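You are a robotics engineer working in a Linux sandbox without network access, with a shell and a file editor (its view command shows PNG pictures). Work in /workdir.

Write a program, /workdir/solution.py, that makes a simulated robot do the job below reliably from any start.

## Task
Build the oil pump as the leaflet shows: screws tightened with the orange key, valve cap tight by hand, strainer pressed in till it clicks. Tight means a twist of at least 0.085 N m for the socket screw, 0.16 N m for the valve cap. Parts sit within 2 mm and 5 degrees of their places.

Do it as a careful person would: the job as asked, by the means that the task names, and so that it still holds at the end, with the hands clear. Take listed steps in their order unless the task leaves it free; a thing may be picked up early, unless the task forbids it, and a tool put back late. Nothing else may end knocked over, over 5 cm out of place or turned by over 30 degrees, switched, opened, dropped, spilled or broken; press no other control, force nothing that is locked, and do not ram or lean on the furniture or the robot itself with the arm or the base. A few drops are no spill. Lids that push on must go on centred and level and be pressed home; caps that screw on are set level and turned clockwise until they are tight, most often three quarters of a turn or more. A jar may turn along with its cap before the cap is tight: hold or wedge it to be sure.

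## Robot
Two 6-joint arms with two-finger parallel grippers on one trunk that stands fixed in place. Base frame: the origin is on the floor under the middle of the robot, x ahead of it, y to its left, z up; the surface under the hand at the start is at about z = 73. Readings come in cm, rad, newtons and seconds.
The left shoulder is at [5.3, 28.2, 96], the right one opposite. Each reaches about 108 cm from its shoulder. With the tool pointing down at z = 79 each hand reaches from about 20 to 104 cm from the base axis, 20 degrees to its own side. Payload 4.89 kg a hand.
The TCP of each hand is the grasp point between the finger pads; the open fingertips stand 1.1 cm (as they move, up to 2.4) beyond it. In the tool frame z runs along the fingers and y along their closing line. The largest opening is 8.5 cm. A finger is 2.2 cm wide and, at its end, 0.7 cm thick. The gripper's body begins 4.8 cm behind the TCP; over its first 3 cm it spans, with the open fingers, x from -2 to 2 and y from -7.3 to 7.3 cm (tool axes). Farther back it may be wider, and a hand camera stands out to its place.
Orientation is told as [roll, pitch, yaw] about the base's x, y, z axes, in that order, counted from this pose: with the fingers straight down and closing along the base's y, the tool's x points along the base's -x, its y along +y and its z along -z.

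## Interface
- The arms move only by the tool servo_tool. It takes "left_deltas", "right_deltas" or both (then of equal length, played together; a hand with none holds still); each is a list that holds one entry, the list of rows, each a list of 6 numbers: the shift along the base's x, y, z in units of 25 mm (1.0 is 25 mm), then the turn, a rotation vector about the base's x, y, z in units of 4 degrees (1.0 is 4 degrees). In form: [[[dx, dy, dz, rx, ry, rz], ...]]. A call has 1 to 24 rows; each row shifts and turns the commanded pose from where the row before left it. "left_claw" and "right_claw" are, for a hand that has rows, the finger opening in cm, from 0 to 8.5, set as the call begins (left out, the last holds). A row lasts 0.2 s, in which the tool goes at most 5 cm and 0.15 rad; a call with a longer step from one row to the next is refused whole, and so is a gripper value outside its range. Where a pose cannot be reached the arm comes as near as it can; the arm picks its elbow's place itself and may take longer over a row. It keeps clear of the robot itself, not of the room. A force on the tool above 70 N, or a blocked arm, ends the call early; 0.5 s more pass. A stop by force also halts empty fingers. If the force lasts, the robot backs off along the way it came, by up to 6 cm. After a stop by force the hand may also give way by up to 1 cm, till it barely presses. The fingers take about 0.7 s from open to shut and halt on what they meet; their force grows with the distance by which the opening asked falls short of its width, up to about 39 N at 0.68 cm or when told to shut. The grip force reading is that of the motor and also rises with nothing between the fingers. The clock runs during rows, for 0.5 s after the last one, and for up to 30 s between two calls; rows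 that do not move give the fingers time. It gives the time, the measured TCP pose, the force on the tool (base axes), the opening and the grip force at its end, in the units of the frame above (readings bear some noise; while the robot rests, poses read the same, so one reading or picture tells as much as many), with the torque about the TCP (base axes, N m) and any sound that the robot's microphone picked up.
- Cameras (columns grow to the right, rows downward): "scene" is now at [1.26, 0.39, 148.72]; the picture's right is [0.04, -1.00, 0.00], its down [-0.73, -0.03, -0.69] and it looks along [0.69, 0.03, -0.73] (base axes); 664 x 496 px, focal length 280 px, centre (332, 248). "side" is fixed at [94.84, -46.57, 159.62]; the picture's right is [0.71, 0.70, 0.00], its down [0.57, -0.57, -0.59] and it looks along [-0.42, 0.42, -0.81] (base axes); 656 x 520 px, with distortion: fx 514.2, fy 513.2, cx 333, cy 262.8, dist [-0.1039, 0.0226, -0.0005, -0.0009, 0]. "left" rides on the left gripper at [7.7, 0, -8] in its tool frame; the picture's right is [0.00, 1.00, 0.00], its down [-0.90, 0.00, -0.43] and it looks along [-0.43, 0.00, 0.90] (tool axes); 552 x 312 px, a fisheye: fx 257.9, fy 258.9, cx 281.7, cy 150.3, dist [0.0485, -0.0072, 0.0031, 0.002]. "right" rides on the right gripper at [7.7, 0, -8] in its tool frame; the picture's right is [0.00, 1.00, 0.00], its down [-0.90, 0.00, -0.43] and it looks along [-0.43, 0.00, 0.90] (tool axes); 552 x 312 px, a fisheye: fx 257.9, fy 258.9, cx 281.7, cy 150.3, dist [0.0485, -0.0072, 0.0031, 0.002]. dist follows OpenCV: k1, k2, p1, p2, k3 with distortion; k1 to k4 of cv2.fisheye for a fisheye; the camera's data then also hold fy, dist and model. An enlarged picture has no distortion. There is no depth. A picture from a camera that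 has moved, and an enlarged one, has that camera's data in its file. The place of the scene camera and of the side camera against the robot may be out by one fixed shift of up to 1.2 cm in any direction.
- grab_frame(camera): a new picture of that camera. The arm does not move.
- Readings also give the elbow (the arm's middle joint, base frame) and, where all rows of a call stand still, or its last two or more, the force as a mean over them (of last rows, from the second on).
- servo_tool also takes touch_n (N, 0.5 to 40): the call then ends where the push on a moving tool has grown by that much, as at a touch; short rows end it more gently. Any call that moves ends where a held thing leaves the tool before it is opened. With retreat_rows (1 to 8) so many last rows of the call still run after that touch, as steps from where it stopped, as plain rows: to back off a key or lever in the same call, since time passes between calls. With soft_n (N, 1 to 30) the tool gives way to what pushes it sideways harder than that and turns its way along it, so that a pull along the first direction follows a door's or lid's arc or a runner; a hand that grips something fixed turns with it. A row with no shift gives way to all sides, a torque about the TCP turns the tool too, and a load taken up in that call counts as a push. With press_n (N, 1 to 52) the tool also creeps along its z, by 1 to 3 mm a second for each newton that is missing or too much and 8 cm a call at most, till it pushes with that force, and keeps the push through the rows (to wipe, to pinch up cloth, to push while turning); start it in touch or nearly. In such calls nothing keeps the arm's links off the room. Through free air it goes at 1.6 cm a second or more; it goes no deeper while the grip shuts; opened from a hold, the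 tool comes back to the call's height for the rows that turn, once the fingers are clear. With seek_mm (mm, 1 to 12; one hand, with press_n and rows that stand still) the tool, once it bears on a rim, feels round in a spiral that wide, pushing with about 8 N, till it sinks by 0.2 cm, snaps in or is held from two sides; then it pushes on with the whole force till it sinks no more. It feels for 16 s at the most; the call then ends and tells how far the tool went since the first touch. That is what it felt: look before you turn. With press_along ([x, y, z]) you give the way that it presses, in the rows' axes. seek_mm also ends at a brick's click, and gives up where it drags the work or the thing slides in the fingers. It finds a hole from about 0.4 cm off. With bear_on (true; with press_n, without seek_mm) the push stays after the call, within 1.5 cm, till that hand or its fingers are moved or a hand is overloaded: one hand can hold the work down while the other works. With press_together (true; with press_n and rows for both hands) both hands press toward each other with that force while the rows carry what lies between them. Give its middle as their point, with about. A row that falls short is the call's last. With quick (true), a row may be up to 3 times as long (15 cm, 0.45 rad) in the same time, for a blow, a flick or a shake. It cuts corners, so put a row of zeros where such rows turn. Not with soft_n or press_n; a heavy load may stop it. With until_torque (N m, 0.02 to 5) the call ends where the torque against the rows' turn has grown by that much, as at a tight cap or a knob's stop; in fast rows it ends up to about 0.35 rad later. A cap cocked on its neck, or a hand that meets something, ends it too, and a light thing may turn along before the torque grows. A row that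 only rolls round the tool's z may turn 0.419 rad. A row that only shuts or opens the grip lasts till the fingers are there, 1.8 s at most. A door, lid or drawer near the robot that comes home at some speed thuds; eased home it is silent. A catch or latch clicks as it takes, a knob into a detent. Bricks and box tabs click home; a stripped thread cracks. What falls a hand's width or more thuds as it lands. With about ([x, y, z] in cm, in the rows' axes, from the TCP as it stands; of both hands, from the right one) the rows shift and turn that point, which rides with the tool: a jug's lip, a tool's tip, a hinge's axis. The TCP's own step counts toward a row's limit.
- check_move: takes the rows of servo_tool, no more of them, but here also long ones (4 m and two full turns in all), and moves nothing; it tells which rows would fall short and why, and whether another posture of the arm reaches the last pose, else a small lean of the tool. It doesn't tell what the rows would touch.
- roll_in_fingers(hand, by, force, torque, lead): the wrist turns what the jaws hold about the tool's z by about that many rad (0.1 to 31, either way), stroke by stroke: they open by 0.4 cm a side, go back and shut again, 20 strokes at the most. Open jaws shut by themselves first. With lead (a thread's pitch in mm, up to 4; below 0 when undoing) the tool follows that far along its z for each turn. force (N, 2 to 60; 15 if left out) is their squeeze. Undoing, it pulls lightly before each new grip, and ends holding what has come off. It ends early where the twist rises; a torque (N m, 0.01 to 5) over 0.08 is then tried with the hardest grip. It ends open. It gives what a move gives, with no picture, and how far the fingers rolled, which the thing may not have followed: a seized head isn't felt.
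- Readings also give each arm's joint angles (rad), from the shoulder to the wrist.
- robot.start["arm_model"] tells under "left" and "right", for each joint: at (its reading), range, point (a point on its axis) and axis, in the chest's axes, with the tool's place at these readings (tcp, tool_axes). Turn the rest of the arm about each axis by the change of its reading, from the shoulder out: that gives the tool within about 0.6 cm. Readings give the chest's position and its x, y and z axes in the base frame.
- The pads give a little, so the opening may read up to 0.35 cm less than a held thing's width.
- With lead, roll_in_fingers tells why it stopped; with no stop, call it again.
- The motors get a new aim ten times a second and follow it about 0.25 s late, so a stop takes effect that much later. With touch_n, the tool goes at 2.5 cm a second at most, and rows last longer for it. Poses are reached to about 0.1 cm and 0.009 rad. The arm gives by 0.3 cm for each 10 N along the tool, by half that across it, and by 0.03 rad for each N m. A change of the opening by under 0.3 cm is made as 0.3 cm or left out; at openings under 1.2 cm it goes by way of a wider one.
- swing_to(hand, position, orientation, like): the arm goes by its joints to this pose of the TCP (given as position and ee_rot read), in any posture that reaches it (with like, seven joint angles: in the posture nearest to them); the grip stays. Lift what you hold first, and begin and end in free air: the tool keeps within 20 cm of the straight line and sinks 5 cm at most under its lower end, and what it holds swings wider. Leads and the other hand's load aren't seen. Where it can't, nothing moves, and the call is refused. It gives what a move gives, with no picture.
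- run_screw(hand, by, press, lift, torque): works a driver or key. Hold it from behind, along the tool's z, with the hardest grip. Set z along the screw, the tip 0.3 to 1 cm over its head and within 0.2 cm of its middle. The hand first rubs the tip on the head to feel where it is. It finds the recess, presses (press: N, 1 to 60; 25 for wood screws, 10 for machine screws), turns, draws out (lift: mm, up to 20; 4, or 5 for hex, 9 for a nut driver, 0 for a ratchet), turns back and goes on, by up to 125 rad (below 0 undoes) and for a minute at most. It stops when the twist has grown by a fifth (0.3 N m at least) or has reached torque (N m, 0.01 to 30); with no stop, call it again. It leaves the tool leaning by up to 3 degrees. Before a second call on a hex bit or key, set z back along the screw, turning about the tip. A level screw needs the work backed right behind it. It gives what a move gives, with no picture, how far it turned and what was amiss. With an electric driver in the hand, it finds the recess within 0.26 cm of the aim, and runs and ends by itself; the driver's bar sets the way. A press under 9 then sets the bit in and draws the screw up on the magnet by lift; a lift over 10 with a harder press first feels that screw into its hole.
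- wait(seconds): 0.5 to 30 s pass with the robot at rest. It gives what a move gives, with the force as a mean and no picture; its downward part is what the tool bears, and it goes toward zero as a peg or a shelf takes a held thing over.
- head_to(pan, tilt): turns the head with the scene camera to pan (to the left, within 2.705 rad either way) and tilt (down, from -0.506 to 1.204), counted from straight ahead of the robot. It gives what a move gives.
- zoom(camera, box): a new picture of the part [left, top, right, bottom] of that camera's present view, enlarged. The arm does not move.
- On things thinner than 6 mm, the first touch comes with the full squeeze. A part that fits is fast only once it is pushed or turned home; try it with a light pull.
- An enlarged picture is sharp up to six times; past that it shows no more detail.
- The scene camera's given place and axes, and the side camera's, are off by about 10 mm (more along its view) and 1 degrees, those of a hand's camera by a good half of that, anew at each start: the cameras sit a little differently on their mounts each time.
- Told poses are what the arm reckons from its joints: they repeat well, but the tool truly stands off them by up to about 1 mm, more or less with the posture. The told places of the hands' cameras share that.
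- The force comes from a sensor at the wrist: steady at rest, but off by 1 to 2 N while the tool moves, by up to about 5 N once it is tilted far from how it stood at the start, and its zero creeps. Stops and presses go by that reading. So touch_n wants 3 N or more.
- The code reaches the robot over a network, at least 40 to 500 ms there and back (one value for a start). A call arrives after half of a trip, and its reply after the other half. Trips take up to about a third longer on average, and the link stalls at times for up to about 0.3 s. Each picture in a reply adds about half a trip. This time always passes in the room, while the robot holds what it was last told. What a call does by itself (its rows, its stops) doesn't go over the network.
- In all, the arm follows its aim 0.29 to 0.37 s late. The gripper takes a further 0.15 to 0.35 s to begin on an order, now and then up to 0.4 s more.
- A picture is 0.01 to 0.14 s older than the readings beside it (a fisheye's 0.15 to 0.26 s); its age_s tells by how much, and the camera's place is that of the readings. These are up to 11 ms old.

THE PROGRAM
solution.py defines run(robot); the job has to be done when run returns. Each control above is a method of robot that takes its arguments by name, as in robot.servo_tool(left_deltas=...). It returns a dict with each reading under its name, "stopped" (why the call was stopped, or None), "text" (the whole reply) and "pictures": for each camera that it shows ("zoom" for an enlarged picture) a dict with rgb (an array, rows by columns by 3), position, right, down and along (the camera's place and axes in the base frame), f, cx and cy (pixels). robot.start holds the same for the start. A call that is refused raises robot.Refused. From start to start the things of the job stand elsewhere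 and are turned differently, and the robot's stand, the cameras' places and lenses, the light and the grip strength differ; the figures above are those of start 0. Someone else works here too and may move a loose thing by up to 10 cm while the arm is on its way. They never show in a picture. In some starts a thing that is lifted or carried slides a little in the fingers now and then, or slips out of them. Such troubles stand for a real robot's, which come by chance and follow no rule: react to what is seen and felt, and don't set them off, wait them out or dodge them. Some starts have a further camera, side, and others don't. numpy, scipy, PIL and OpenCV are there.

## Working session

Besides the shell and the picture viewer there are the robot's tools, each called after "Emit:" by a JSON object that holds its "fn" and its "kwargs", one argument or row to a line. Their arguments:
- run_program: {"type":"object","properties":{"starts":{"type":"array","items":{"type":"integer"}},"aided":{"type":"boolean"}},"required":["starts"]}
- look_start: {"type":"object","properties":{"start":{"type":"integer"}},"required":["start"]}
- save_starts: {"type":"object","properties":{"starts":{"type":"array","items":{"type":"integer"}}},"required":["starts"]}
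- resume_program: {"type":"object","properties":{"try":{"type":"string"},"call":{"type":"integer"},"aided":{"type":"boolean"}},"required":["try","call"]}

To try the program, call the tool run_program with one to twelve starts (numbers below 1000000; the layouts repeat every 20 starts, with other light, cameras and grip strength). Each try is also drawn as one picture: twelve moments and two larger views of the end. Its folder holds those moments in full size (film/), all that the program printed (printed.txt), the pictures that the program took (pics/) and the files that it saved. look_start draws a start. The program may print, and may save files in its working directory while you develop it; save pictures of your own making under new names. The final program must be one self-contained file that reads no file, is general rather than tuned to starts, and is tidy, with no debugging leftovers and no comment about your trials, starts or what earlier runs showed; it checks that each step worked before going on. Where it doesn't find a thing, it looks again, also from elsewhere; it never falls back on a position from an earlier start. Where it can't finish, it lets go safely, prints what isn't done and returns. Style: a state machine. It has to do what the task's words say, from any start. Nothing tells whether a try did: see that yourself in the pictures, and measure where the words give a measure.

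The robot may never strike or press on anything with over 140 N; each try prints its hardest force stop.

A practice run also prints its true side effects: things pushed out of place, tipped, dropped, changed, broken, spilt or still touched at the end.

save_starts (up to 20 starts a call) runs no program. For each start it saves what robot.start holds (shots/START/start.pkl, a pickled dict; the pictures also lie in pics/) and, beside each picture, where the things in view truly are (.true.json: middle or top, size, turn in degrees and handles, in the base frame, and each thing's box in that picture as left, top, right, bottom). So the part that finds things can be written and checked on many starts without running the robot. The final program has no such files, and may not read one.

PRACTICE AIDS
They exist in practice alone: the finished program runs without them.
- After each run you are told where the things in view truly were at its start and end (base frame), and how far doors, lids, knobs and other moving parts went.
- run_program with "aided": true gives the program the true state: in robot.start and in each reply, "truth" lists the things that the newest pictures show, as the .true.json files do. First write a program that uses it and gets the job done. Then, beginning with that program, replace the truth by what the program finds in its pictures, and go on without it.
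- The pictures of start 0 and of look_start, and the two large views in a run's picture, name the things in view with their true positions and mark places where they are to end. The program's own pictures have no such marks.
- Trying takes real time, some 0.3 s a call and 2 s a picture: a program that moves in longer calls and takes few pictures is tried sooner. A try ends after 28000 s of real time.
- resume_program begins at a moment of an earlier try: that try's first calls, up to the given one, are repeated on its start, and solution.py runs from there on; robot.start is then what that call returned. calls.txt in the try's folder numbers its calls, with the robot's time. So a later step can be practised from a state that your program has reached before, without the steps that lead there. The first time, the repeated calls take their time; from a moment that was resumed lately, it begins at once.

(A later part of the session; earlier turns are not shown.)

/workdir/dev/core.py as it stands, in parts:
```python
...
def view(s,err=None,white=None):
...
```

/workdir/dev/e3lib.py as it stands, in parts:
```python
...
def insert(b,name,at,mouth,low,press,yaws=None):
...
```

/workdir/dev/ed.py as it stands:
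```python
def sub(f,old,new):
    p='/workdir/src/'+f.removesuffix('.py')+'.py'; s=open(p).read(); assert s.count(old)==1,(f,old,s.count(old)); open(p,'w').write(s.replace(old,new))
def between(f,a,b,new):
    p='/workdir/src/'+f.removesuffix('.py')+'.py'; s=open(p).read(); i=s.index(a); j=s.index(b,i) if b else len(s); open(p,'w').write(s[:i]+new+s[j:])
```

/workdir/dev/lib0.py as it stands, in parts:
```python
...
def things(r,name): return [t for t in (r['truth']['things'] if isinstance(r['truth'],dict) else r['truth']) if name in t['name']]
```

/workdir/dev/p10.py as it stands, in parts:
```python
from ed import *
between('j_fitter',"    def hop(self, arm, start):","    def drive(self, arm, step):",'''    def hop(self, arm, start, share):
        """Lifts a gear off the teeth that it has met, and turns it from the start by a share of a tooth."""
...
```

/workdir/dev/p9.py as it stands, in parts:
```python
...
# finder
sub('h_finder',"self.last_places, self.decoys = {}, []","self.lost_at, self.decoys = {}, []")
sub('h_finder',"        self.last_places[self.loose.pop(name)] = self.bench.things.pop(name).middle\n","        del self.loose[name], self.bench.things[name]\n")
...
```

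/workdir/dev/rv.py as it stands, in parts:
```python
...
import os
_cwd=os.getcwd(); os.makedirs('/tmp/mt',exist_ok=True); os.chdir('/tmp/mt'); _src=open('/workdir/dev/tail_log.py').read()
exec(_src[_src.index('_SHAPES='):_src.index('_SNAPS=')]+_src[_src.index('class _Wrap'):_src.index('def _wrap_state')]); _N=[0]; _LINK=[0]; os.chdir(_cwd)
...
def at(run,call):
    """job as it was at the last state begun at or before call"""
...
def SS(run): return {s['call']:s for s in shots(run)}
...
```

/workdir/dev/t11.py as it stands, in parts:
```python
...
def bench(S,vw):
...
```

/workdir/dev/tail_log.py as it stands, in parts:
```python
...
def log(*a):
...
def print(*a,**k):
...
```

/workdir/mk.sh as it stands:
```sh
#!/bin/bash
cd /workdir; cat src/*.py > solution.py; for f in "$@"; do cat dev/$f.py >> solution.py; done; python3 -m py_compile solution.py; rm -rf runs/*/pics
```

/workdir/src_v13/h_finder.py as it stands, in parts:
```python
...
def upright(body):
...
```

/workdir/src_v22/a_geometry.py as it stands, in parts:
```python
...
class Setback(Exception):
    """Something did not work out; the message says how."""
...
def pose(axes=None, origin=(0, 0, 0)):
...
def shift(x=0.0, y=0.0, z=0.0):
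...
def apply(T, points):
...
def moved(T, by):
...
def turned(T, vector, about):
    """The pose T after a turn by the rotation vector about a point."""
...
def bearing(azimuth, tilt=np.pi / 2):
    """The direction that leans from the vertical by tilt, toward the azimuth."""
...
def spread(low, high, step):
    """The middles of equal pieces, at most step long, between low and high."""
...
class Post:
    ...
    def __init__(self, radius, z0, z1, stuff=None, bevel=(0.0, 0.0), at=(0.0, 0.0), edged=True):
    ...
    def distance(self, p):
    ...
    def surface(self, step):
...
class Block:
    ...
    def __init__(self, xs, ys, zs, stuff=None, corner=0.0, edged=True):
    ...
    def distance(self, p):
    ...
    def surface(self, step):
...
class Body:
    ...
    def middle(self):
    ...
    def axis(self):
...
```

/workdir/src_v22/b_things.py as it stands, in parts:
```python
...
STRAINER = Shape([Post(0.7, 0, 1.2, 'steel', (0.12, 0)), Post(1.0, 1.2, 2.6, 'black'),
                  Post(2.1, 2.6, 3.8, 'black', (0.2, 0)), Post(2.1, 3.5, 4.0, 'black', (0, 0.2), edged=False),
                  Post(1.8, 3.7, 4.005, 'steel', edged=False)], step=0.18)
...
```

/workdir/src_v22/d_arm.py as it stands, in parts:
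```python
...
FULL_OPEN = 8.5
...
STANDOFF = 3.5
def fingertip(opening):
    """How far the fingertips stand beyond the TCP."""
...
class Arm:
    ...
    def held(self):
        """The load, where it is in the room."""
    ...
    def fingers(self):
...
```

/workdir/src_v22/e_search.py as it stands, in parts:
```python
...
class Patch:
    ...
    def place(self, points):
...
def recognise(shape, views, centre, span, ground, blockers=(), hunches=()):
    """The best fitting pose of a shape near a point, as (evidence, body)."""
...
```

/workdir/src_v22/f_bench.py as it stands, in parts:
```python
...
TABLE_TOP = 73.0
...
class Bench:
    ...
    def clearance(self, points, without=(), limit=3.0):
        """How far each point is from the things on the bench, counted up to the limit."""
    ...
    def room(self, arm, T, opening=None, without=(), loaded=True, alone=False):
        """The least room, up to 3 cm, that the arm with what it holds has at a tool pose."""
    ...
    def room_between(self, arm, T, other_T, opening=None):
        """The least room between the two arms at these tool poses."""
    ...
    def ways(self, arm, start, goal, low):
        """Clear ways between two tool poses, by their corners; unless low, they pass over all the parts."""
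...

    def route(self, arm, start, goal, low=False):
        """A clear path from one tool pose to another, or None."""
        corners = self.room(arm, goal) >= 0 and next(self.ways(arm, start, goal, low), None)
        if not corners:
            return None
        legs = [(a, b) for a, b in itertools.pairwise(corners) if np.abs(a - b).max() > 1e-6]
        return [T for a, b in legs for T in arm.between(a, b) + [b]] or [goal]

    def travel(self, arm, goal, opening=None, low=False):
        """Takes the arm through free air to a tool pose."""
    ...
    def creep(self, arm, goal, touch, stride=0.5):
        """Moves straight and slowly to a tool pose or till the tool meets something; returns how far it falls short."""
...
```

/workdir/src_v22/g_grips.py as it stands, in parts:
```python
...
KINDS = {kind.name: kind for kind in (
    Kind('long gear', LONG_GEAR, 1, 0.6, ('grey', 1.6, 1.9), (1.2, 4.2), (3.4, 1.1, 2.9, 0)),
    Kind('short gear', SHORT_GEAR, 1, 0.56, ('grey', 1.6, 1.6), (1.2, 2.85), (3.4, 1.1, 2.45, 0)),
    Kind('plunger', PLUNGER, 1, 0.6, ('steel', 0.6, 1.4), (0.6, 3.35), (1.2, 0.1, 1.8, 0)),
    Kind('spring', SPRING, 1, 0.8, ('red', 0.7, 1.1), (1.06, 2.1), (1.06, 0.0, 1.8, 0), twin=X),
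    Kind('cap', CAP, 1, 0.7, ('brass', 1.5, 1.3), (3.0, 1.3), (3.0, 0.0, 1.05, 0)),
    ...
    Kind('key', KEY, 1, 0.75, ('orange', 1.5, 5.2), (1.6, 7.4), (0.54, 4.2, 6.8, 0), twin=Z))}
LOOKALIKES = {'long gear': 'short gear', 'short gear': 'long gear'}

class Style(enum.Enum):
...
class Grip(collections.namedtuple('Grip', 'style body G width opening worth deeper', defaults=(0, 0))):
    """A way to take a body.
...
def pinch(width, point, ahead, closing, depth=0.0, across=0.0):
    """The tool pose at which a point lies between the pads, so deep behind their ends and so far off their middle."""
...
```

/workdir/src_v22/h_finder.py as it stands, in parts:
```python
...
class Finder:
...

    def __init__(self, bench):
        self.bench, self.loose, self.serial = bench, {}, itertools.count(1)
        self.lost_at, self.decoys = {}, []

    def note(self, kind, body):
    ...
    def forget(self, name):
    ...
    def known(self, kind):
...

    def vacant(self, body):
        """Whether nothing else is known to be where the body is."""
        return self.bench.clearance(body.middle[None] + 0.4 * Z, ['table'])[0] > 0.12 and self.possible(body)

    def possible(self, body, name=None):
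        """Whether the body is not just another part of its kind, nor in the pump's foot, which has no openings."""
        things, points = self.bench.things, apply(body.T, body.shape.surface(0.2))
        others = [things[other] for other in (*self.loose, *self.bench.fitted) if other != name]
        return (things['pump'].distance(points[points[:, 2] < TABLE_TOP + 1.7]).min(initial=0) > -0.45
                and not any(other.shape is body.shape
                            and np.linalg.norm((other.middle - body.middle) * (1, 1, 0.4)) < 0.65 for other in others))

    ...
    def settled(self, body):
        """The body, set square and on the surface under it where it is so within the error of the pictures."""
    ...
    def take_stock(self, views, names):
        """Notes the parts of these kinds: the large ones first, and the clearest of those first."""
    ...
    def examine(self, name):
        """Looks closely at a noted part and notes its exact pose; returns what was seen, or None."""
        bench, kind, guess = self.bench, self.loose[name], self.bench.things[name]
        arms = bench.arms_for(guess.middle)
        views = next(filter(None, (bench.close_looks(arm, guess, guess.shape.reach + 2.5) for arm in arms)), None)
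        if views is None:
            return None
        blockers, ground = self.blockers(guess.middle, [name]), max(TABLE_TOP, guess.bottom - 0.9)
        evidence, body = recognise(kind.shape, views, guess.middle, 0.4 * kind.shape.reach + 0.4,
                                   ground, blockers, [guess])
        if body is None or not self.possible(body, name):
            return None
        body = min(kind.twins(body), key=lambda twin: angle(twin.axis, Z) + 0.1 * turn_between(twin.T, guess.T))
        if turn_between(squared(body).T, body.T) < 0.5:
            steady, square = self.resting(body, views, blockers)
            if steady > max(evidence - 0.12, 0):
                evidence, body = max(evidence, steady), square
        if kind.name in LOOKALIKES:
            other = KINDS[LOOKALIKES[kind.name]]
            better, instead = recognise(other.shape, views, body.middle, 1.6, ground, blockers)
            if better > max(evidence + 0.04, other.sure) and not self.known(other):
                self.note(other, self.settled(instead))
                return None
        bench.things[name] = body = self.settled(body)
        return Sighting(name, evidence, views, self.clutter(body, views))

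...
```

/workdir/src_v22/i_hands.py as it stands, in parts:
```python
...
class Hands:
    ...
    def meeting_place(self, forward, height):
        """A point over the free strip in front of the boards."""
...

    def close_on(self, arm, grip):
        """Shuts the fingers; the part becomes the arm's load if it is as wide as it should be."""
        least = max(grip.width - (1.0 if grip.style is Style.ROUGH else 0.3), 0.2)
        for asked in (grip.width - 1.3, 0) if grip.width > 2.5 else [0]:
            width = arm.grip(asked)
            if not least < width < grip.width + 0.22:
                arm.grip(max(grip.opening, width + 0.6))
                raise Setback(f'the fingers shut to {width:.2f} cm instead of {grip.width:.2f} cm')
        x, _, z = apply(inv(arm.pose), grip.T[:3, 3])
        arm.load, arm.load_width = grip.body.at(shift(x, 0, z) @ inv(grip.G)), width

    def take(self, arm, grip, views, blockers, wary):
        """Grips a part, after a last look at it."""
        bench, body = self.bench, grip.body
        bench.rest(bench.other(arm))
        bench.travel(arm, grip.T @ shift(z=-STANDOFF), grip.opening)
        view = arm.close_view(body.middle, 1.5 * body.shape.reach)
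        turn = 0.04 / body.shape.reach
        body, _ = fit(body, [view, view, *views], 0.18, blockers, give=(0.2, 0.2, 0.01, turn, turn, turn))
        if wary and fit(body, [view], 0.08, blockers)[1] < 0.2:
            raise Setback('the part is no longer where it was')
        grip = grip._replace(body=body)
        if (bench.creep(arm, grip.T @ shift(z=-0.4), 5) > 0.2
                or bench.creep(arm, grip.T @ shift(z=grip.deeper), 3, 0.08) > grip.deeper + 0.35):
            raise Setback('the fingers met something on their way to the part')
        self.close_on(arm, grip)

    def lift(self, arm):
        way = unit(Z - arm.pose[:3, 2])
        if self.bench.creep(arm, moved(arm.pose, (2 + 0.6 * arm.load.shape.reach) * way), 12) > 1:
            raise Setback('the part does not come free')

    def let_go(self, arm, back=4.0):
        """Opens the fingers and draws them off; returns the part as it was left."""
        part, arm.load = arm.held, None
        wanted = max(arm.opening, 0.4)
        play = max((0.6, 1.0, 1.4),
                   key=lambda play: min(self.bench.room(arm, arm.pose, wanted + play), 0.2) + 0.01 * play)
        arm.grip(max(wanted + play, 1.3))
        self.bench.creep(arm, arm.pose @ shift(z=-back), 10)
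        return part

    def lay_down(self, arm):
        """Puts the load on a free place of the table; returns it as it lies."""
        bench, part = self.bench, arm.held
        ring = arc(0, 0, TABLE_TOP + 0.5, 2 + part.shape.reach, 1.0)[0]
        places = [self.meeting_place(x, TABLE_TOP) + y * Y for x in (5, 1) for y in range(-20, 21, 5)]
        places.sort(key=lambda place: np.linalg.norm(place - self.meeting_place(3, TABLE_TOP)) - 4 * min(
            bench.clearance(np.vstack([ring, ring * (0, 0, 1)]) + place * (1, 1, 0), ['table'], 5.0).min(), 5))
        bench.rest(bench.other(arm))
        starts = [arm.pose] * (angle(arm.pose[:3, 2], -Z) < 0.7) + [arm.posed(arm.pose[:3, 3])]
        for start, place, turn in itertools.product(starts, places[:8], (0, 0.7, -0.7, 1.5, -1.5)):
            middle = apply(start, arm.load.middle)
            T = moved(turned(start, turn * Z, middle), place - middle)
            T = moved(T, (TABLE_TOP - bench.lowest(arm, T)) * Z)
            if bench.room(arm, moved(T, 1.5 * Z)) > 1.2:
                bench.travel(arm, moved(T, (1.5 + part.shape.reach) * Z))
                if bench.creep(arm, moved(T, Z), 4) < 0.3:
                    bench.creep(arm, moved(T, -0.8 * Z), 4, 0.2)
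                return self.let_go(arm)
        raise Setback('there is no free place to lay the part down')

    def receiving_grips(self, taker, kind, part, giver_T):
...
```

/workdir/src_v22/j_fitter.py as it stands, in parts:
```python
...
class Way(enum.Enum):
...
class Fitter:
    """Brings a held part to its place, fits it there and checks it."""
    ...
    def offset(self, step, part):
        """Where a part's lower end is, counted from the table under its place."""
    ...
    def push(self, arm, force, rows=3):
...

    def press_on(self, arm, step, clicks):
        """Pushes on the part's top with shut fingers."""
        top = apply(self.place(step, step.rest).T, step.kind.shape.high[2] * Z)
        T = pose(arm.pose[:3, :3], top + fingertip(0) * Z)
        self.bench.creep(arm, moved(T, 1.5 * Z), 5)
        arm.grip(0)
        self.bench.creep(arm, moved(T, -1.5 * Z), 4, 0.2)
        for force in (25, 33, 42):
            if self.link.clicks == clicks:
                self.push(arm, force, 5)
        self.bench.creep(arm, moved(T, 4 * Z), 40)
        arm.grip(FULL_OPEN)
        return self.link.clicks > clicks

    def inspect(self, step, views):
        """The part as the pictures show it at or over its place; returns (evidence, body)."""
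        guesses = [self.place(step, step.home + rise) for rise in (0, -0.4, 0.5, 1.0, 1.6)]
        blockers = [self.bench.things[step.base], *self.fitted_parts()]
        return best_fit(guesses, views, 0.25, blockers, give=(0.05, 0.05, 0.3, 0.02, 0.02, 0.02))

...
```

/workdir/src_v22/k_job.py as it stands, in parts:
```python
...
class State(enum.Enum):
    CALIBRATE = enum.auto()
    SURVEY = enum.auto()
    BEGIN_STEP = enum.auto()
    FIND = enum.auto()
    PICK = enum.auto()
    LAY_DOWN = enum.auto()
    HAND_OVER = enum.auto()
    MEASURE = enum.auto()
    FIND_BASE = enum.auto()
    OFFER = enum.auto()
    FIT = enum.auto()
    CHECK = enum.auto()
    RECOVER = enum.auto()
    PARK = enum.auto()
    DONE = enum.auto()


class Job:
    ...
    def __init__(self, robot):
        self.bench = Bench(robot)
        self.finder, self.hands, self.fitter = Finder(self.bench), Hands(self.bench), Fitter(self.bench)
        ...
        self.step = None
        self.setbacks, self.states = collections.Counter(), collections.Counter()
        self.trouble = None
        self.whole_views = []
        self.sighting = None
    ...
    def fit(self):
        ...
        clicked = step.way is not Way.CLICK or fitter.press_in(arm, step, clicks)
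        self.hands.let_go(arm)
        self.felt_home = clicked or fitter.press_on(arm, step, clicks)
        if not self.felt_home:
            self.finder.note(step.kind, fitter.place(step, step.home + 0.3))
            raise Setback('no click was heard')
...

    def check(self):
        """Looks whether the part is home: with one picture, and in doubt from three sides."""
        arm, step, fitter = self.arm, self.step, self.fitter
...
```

```bash
cd /workdir; export OMP_NUM_THREADS=1 OPENBLAS_NUM_THREADS=1; cat > /tmp/e1.py <<'E'
import sys; sys.path.insert(0,'/workdir/dev')
from ed import *
# look-alikes
sub('g_grips',"LOOKALIKES = {'long gear': 'short gear', 'short gear': 'long gear'}","OTHER_GEAR = {'long gear': 'short gear', 'short gear': 'long gear'}")
between('h_finder',"        if kind.name in LOOKALIKES:","        bench.things[name] = body = self.settled(body)",
'''        if kind.name in OTHER_GEAR:
            # The mesh of the strainer has edges everywhere, so a gear fits it nearly as well as it does itself.
            for other, lead in ((KINDS['strainer'], -0.15), (KINDS[OTHER_GEAR[kind.name]], 0.04)):
                better, instead = recognise(other.shape, views, body.middle, 1.6, ground, blockers)
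                if better > max(evidence + lead, other.sure) and (other.shape is STRAINER or not self.known(other)):
                    if not self.known(other):
                        self.note(other, self.settled(instead))
                    return None
''')
between('h_finder',"    def vacant(self, body):","    def possible(",
'''    def vacant(self, body):
        """Whether nothing else is known to be where the body is."""
        points = apply(body.T, body.shape.surface(0.2))
        return (self.bench.clearance(body.middle[None] + 0.4 * Z, ['table'])[0] > 0.12 and self.possible(body)
                and not any(np.mean(self.bench.things[name].distance(points) < -0.1) > 0.2 for name in self.loose))

''')
# places that are taken
sub('i_hands',"""    def __init__(self, bench):
        self.bench = bench
""","""    def __init__(self, bench):
        self.bench = bench
        self.laid_at = []
""")
sub('i_hands','''    def close_on(self, arm, grip):
        """Shuts the fingers; the part becomes the arm's load if it is as wide as it should be."""
        least = max(grip.width - (1.0 if grip.style is Style.ROUGH else 0.3), 0.2)
''','''    def close_on(self, arm, grip, wary=True):
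        """Shuts the fingers; the part becomes the arm's load if it is as wide as it should be.

        Unless wary, a part that is only to be moved may turn its flattest side to the fingers.
        """
        least = max(grip.width - (1.0 if grip.style is Style.ROUGH else 0.3), 0.2)
        if grip.style is Style.ROUGH and not wary:
            least = min(least, (grip.body.shape.high - grip.body.shape.low).min() - 0.2)
''')
sub('i_hands',"""            raise Setback('the fingers met something on their way to the part')
        self.close_on(arm, grip)
""","""            raise Setback('the fingers met something on their way to the part')
        self.close_on(arm, grip, wary)
        self.laid_at = [place for place in self.laid_at if np.linalg.norm(place - body.middle) > 3]

    def take_crosswise(self, arm, kind, part):
        \"\"\"Grips a part that stands cocked in its place across the way it was held, which sets it upright.\"\"\"
        bench, (width, tips) = self.bench, kind.top
        opening = width + 0.25 * kind.shape.high[2]
        grips = [Grip(Style.TOP, part, pinch(width, tips * Z, -Z, bearing(spin)), width, opening)
                 for spin in spread(0, 2 * np.pi, 0.2)]
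        grip = max(grips, key=lambda grip: 5 * min(bench.room(arm, grip.T, opening, alone=True), 0.2)
                   - abs(grip.T[:3, 1] @ arm.pose[:3, 1]) - 0.1 * abs(arm.spin(grip.T)))
        bench.travel(arm, grip.T @ shift(z=-STANDOFF), opening)
        if bench.creep(arm, grip.T, 5) > 0.4:
            raise Setback('the fingers met something on their way to the part')
        self.close_on(arm, grip)
""")
sub('i_hands',"""        places = [self.meeting_place(x, TABLE_TOP) + y * Y for x in (5, 1) for y in range(-20, 21, 5)]
""","""        places = [self.meeting_place(x, TABLE_TOP) + y * Y for x in (5, 1) for y in range(-20, 21, 5)]
        places = [place for place in places if all(np.linalg.norm(place - taken) > 9 for taken in self.laid_at[-2:])]
""")
sub('i_hands',"""                    bench.creep(arm, moved(T, -0.8 * Z), 4, 0.2)
                return self.let_go(arm)
""","""                    bench.creep(arm, moved(T, -0.8 * Z), 4, 0.2)
                self.laid_at.append(arm.held.middle)
                return self.let_go(arm)
""")
# touch check
between('j_fitter',"    def press_on(self, arm, step, clicks):","    def inspect(",
'''    @contextlib.contextmanager
    def fingertips_on(self, arm, step):
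        """Sets the shut fingers on the top of a part that was just let go; gives how far over its home it stands."""
        top = apply(self.place(step, step.home).T, step.kind.shape.high[2] * Z)
        T = pose(arm.pose[:3, :3], top + fingertip(0) * Z)
        self.bench.creep(arm, moved(T, 2.5 * Z), 5)
        arm.grip(0)
        self.bench.creep(arm, moved(T, -0.8 * Z), 4, 0.15)
        yield arm.pose[2, 3] - T[2, 3]
        self.bench.creep(arm, moved(T, 4.5 * Z), 40)
        arm.grip(FULL_OPEN)

    def press_on(self, arm, step, clicks):
        """Pushes on the part's top with shut fingers; tells whether it has clicked."""
        with self.fingertips_on(arm, step):
            for force in (25, 33, 42):
                if self.link.clicks == clicks:
                    self.push(arm, force, 5)
        return self.link.clicks > clicks

''')
sub('k_job',"    FIT = enum.auto()\n","    FIT = enum.auto()\n    FEEL = enum.auto()\n")
sub('k_job',"""        self.hands.let_go(arm)
        self.felt_home = clicked""","""        self.hands.let_go(arm)
        if step.way is Way.MESH:
            return State.FEEL
        self.felt_home = clicked""")
sub('k_job',"    def check(self):\n",'''    def feel(self):
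        """Feels for the top of a gear; one whose shaft has missed its bearing is set upright and lowered again."""
        arm, step = self.arm, self.step
        with self.fitter.fingertips_on(arm, step) as high:
            self.felt_home = abs(high) < 0.55
        if high < 0.55 or self.reseats[step] >= 5:
            return State.CHECK
        print(f'{step.title}: the part stands {high:.1f} cm too high')
        self.reseats[step] += 1
        self.hands.take_crosswise(arm, step.kind, self.fitter.place(step, step.home + high))
        return State.FIT

    def check(self):
''')
sub('k_job',"        self.setbacks, self.states = collections.Counter(), collections.Counter()\n",
"        self.setbacks, self.states, self.reseats = collections.Counter(), collections.Counter(), collections.Counter()\n")
# wide of the other arm
between('f_bench',"    def route(self, arm, start, goal, low=False):","        legs = [",
'''    def widest(self, arm, ways):
        """Of the first few ways, the first that passes wide of the other arm, or else the one that passes widest."""
        other, passed = self.other(arm), []
        for way in itertools.islice(ways, 8):
            if np.linalg.norm((other.pose - other.home)[:3, 3]) < 2:
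                return way
            line = [way[0]] + [T for a, b in itertools.pairwise(way) for T in arm.between(a, b, 1.5)]
            gaps = [self.room_between(arm, T, other.pose) for T in line]
            if min(gaps) >= 0.8 * min(gaps[0], gaps[-1]):
                return way
            passed.append((min(gaps), way))
        return max(passed, key=lambda pair: pair[0], default=(0, None))[1]

    def route(self, arm, start, goal, low=False):
        """A clear path from one tool pose to another, or None."""
        corners = self.room(arm, goal) >= 0 and self.widest(arm, self.ways(arm, start, goal, low))
        if not corners:
            return None
''')
E
python /tmp/e1.py; grep -n LOOKALIKES src/* dev/*.py
cat > /tmp/t230.py <<'E'
import sys; sys.path.insert(0,'/workdir/dev')
from rv import *
run='023_start230'; S=SS(run)
job=at(run,80); f=job.finder; b=job.bench
vs=[view(S[k]) for k in sorted(k for k in S if k<=86)[-3:]]
b.close_looks=lambda *a:vs
print(f.examine('long gear 11'))
for n in list(f.loose):
    if f.loose[n].name not in('key','cover','pin','screw'): f.forget(n)
sv=[view(s) for c,s in S.items() if s['tag'].strip()=='SURVEY' and s['side']=='left' and s.get('dist') is None][-8:]
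f.take_stock(sv,('long gear','short gear','plunger','spring','cap','strainer'))
for n in f.loose: print(n,b.things[n].middle.round(1),b.things[n].axis.round(1))
cv2.imwrite('/tmp/a.png',np.vstack([np.hstack([cv2.resize(v.rgb[...,::-1],(390,330)) for v in sv[i:i+4]]) for i in (0,4)]))
for c in ((53.5,30.5,76.2),(77.7,25.4,76.1)):
  for k in ('long gear','plunger'):
    e,p=recognise(KINDS[k].shape,sv,np.array(c),1.5,73.0); print(k,e,p.middle,p.axis,f.vacant(p))
E
python /tmp/t230.py
```

```text
dev/solution_v18.py:1452:LOOKALIKES = {'long gear': 'short gear', 'short gear': 'long gear'}
dev/solution_v18.py:1709:        if kind.name in LOOKALIKES:
dev/solution_v18.py:1710:            other = KINDS[LOOKALIKES[kind.name]]
dev/solution_v22.py:1458:LOOKALIKES = {'long gear': 'short gear', 'short gear': 'long gear'}
dev/solution_v22.py:1720:        if kind.name in LOOKALIKES:
dev/solution_v22.py:1721:            other = KINDS[LOOKALIKES[kind.name]]
None
key 1 [ 69.9 -29.   78.9] [0. 0. 1.]
cover 2 [ 71.  -19.3  75.2] [-0. -0.  1.]
pin 3 [73.1 -7.2 74.2] [-0. -0.  1.]
pin 4 [ 56.5 -31.4  75.1] [-0. -0.  1.]
screw 5 [ 56.3 -19.5  74.3] [-0.9  0.3  0.2]
screw 6 [ 63.5 -32.8  74.3] [ 0.7 -0.7  0.2]
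screw 7 [ 55.8 -25.9  74.3] [-0.9  0.4  0.1]
strainer 100 [72.4 39.7 76.3] [-0.4 -0.4  0.8]
cap 101 [75.8 33.1 75.2] [-0. -0.  1.]
short gear 102 [55.  40.5 76. ] [-0. -0.  1.]
spring 103 [71.9 28.1 75.5] [-0.  0.  1.]
plunger 104 [77.7 25.5 76.1] [0. 0. 1.]
long gear 0.9770995968618719 [53.494 30.518 76.141] [-0.    -0.002  1.   ] True
plunger 0.5429984007337612 [53.481 30.428 77.113] [-0.008 -0.054 -0.999] True
long gear 0.34337309637956864 [77.674 26.189 75.765] [-0.313  0.272  0.91 ] True
plunger 0.76163468098767 [77.729 25.464 75.979] [0.021 0.015 1.   ] False
```

View /tmp/a.png

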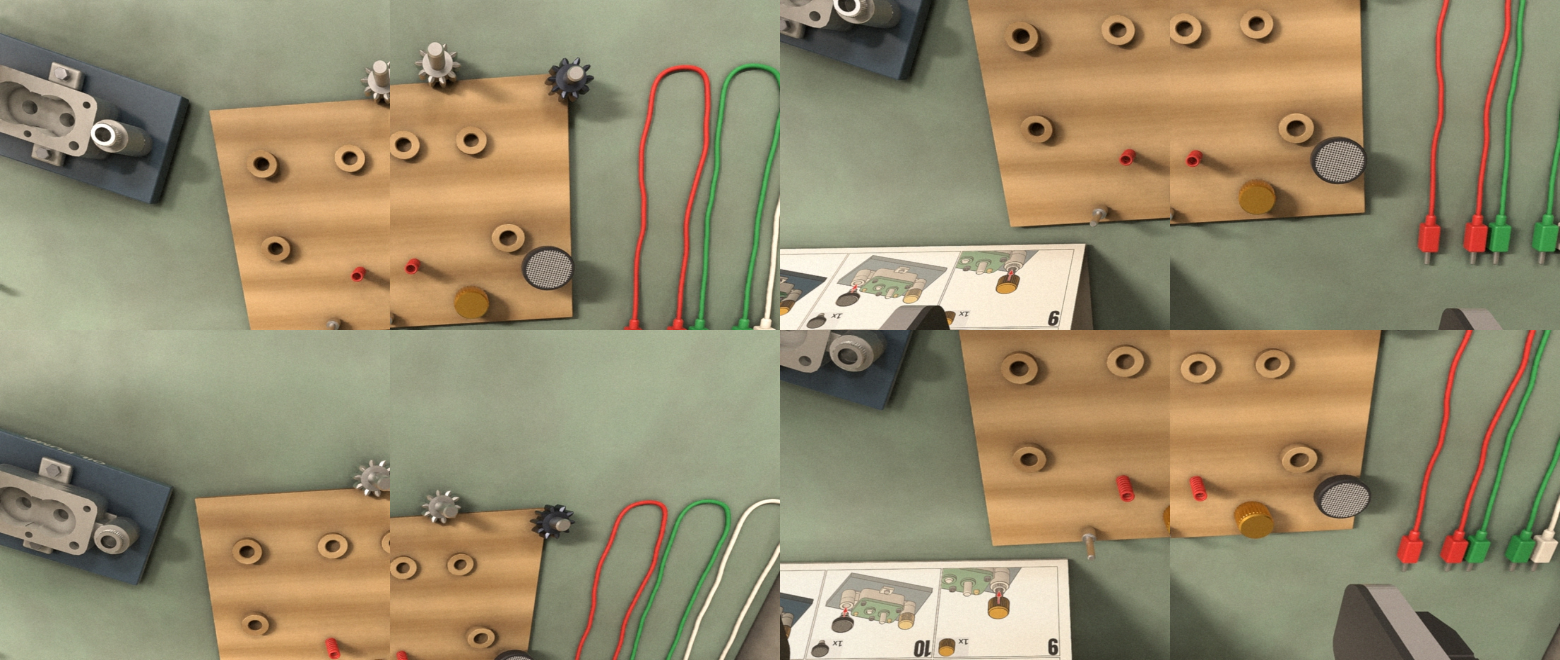

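```bash
cd /workdir; export OMP_NUM_THREADS=1 OPENBLAS_NUM_THREADS=1; cat > /tmp/e2.py <<'E'
import sys; sys.path.insert(0,'/workdir/dev')
from ed import *
between('h_finder','        """Notes the parts of these kinds: the large ones first',"            found = [(evidence - kind.sure",
'''        """Notes the parts of these kinds: the large ones first, in two rounds, and the clearest of those first."""
        for large in (True, True, False):
            kinds = [KINDS[name] for name in names if (KINDS[name].blob[1] > 1) == large]
            kinds = [kind for kind in kinds if len(self.known(kind)) < kind.count]
''')
E
python /tmp/e2.py; python /tmp/t230.py | head -15
cat > dev/cock.py <<'E'
_UNTIL[0]='pin 1'; _LIMIT[0]=900
_low=Fitter.lower; _done=set()
def _lower(self,arm,step):
    if step.way is Way.MESH and step not in _done:
        _done.add(step)
        _low(self,arm,step)
        self.bench.creep(arm,moved(arm.pose,(step.rest+1.25-self.offset(step,arm.held)[2])*Z),10,0.2)
        way=arm.pose[:3,1] if step.title=='long gear' else arm.pose[:3,0]
        self.bench.creep(arm,turned(arm.pose,0.17*way,apply(arm.held.T,1.3*Z)),10)
        self.bench.creep(arm,moved(arm.pose,-0.6*Z),4,0.1)
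        log('COCKED',self.offset(step,arm.held)-(0,0,step.rest),arm.held.axis)
        return
    return _low(self,arm,step)
Fitter.lower=_lower
_fo=Fitter.fingertips_on
@contextlib.contextmanager
def _fo2(self,arm,step):
    with _fo(self,arm,step) as h:
        log('FELT',float(h)); yield h
Fitter.fingertips_on=_fo2
E
./mk.sh tail_log cock; awk 'length>120' src/*.py
```

```text
None
key 1 [ 69.9 -29.   78.9] [0. 0. 1.]
cover 2 [ 71.  -19.3  75.2] [-0. -0.  1.]
pin 3 [73.1 -7.2 74.2] [-0. -0.  1.]
pin 4 [ 56.5 -31.4  75.1] [-0. -0.  1.]
screw 5 [ 56.3 -19.5  74.3] [-0.9  0.3  0.2]
screw 6 [ 63.5 -32.8  74.3] [ 0.7 -0.7  0.2]
screw 7 [ 55.8 -25.9  74.3] [-0.9  0.4  0.1]
strainer 100 [72.4 39.7 76.3] [-0.4 -0.4  0.8]
cap 101 [75.8 33.1 75.2] [-0. -0.  1.]
short gear 102 [55.  40.5 76. ] [-0. -0.  1.]
long gear 103 [53.5 30.5 76.2] [-0. -0.  1.]
spring 104 [71.9 28.1 75.5] [-0.  0.  1.]
plunger 105 [77.7 25.5 76.1] [0. 0. 1.]
long gear 0.9770995968618719 [53.494 30.518 76.141] [-0.    -0.002  1.   ] False
```

Emit:
{"fn": "run_program", "kwargs": {
  "starts": [225,230,224],
  "aided": false
}}

```text
start 225: the program ran to its end; ended at 451 s after 231 calls; force stops 0; side effects: none; picture: runs/024_start225/film.png
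truly, at the start (base frame, cm): oil pump middle [57.0, 13.5, 76.0], turned -90.0 degrees; long-shafted pump gear middle [68.5, 51.2, 77.1], turned 29.0 degrees; short-shafted pump gear middle [63.2, 36.2, 76.0], turned -173.0 degrees; locating pin middle [50.2, -26.5, 74.2], turned -90.0 degrees; locating pin middle [51.1, -20.0, 75.1], turned -5.0 degrees; pump cover middle [70.0, -8.3, 75.0], turned 97.0 degrees; relief plunger middle [56.1, 25.2, 75.2], turned -21.0 degrees; relief spring middle [47.7, 35.8, 74.6], turned -164.0 degrees; socket screw middle [52.2, -14.0, 74.3], turned -49.0 degrees; socket screw middle [59.3, -18.6, 74.3], turned 150.0 degrees; socket screw middle [56.4, -27.1, 73.4], turned -98.0 degrees; valve cap middle [70.4, 42.6, 75.2], turned -143.0 degrees; oil strainer middle [56.2, 53.2, 75.0], turned -8.0 degrees; t-handled hex key middle [64.6, -17.9, 79.0], turned -94.0 degrees; pump cover parts board middle [61.0, -10.7, 75.4], turned -94.0 degrees; pump gear parts board middle [61.0, 39.0, 74.0], turned -90.0 degrees
truly, at the end (base frame, cm): oil pump middle [57.0, 13.5, 76.0], turned -90.0 degrees; long-shafted pump gear middle [57.0, 15.0, 78.2], turned -5.0 degrees; short-shafted pump gear middle [57.0, 12.0, 77.1], turned 95.0 degrees; locating pin middle [50.2, -26.5, 74.2], turned -90.0 degrees; locating pin middle [51.1, -20.0, 75.1], turned -5.0 degrees; pump cover middle [70.0, -8.3, 75.0], turned 97.0 degrees; relief plunger middle [56.1, 25.2, 75.2], turned -21.0 degrees; relief spring middle [47.7, 35.8, 74.6], turned -164.0 degrees; socket screw middle [52.2, -14.0, 74.3], turned -49.0 degrees; socket screw middle [59.3, -18.6, 74.3], turned 150.0 degrees; socket screw middle [56.4, -27.1, 73.4], turned -98.0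 degrees; valve cap middle [70.4, 42.6, 75.2], turned -143.0 degrees; oil strainer middle [56.2, 53.2, 75.0], turned -8.0 degrees; pump cover parts board middle [61.0, -10.7, 75.4], turned -94.0 degrees; oil pump leaflet middle [86.6, 10.6, 86.3], turned -92.0 degrees; pump gear parts board middle [61.0, 39.0, 74.0], turned -90.0 degrees
Not done: guard at short gear BEGIN_STEP

start 230: the program ran to its end; ended at 352 s after 201 calls; force stops 0; side effects: none; picture: runs/024_start230/film.png
truly, at the start (base frame, cm): oil pump middle [56.2, 3.6, 76.0], turned -112.0 degrees; long-shafted pump gear middle [53.5, 30.5, 76.2], turned -22.0 degrees; short-shafted pump gear middle [55.0, 40.5, 76.0], turned -17.0 degrees; locating pin middle [56.5, -31.4, 75.1], turned 73.0 degrees; locating pin middle [73.2, -7.2, 74.2], turned 51.0 degrees; pump cover middle [71.0, -19.3, 75.3], turned 171.0 degrees; relief plunger middle [77.7, 25.4, 76.1], turned 58.0 degrees; relief spring middle [71.9, 28.1, 75.5], turned -135.0 degrees; socket screw middle [56.4, -19.6, 74.3], turned 36.0 degrees; socket screw middle [55.8, -25.9, 74.3], turned 33.0 degrees; socket screw middle [63.6, -32.8, 74.3], turned 82.0 degrees; valve cap middle [75.8, 33.0, 75.2], turned 103.0 degrees; oil strainer middle [71.9, 39.2, 75.9], turned 76.0 degrees; red test lead middle [65.3, 50.0, 73.3]; pump gear parts board middle [66.7, 29.0, 74.0], turned -86.0 degrees; green test lead middle [65.3, 56.0, 73.3]
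truly, at the end (base frame, cm): oil pump middle [56.2, 3.6, 76.0], turned -112.0 degrees; long-shafted pump gear middle [56.8, 5.0, 78.2], turned -47.0 degrees; short-shafted pump gear middle [55.6, 2.2, 77.1], turned -125.0 degrees; locating pin middle [56.5, -31.4, 75.1], turned 73.0 degrees; locating pin middle [73.2, -7.2, 74.2], turned 51.0 degrees; pump cover middle [71.0, -19.3, 75.3], turned 171.0 degrees; relief plunger middle [77.7, 25.4, 76.1], turned 58.0 degrees; relief spring middle [71.9, 28.1, 75.5], turned -135.0 degrees; socket screw middle [56.4, -19.6, 74.3], turned 36.0 degrees; socket screw middle [55.8, -25.9, 74.3], turned 33.0 degrees; socket screw middle [63.6, -32.8, 74.3], turned 82.0 degrees; valve cap middle [75.8, 33.0, 75.2], turned 103.0 degrees; oil strainer middle [71.9, 39.2, 75.9], turned 76.0 degrees; pump cover parts board middle [66.0, -22.0, 75.4], turned -90.0 degrees; pump gear parts board middle [66.7, 29.0, 74.0], turned -86.0 degrees; t-handled hex key middle [70.0, -29.0, 79.0], turned -90.0 degrees
Not done: guard at short gear BEGIN_STEP

start 224: the program ran to its end; ended at 388 s after 202 calls; force stops 0; side effects: none; picture: runs/024_start224/film.png
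truly, at the start (base frame, cm): oil pump middle [63.1, 7.1, 76.0], turned -169.0 degrees; long-shafted pump gear middle [79.4, 38.5, 77.1], turned -158.0 degrees; short-shafted pump gear middle [66.5, 48.2, 75.1], turned 15.0 degrees; locating pin middle [57.9, -16.5, 74.2], turned 108.0 degrees; locating pin middle [77.9, -2.7, 74.2], turned -90.0 degrees; pump cover middle [60.3, -9.6, 74.8], turned -9.0 degrees; relief plunger middle [76.9, 48.9, 73.5], turned 154.0 degrees; relief spring middle [73.4, 47.8, 73.5], turned 0.0 degrees; socket screw middle [68.5, -15.2, 74.3], turned -12.0 degrees; socket screw middle [65.3, -19.8, 74.3], turned 17.0 degrees; socket screw middle [70.8, -24.6, 74.3], turned -148.0 degrees; valve cap middle [79.4, 28.2, 75.2], turned 18.0 degrees; oil strainer middle [69.2, 32.7, 75.9], turned 104.0 degrees; t-handled hex key middle [75.0, -24.0, 79.0], turned -90.0 degrees; pump gear parts board middle [68.4, 33.3, 74.0], turned -89.0 degrees; pump cover parts board middle [71.0, -17.0, 75.4], turned -90.0 degrees
truly, at the end (base frame, cm): oil pump middle [63.1, 7.1, 76.0], turned -169.0 degrees; long-shafted pump gear middle [64.6, 7.4, 78.2], turned 174.0 degrees; short-shafted pump gear middle [61.6, 6.8, 77.1], turned 8.0 degrees; locating pin middle [57.9, -16.5, 74.2], turned 108.0 degrees; locating pin middle [77.9, -2.7, 74.2], turned -90.0 degrees; pump cover middle [60.3, -9.6, 74.8], turned -9.0 degrees; relief plunger middle [76.9, 48.9, 73.5], turned 154.0 degrees; relief spring middle [73.4, 47.8, 73.5], turned 0.0 degrees; socket screw middle [68.5, -15.2, 74.3], turned -12.0 degrees; socket screw middle [65.3, -19.8, 74.3], turned 17.0 degrees; socket screw middle [70.8, -24.6, 74.3], turned -148.0 degrees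; valve cap middle [79.4, 28.2, 75.2], turned 18.0 degrees; oil strainer middle [69.2, 32.7, 75.9], turned 104.0 degrees; pump cover parts board middle [71.0, -17.0, 75.4], turned -90.0 degrees; pump gear parts board middle [68.4, 33.3, 74.0], turned -89.0 degrees; t-handled hex key middle [75.0, -24.0, 79.0], turned -90.0 degrees
Not done: guard at short gear BEGIN_STEP
```

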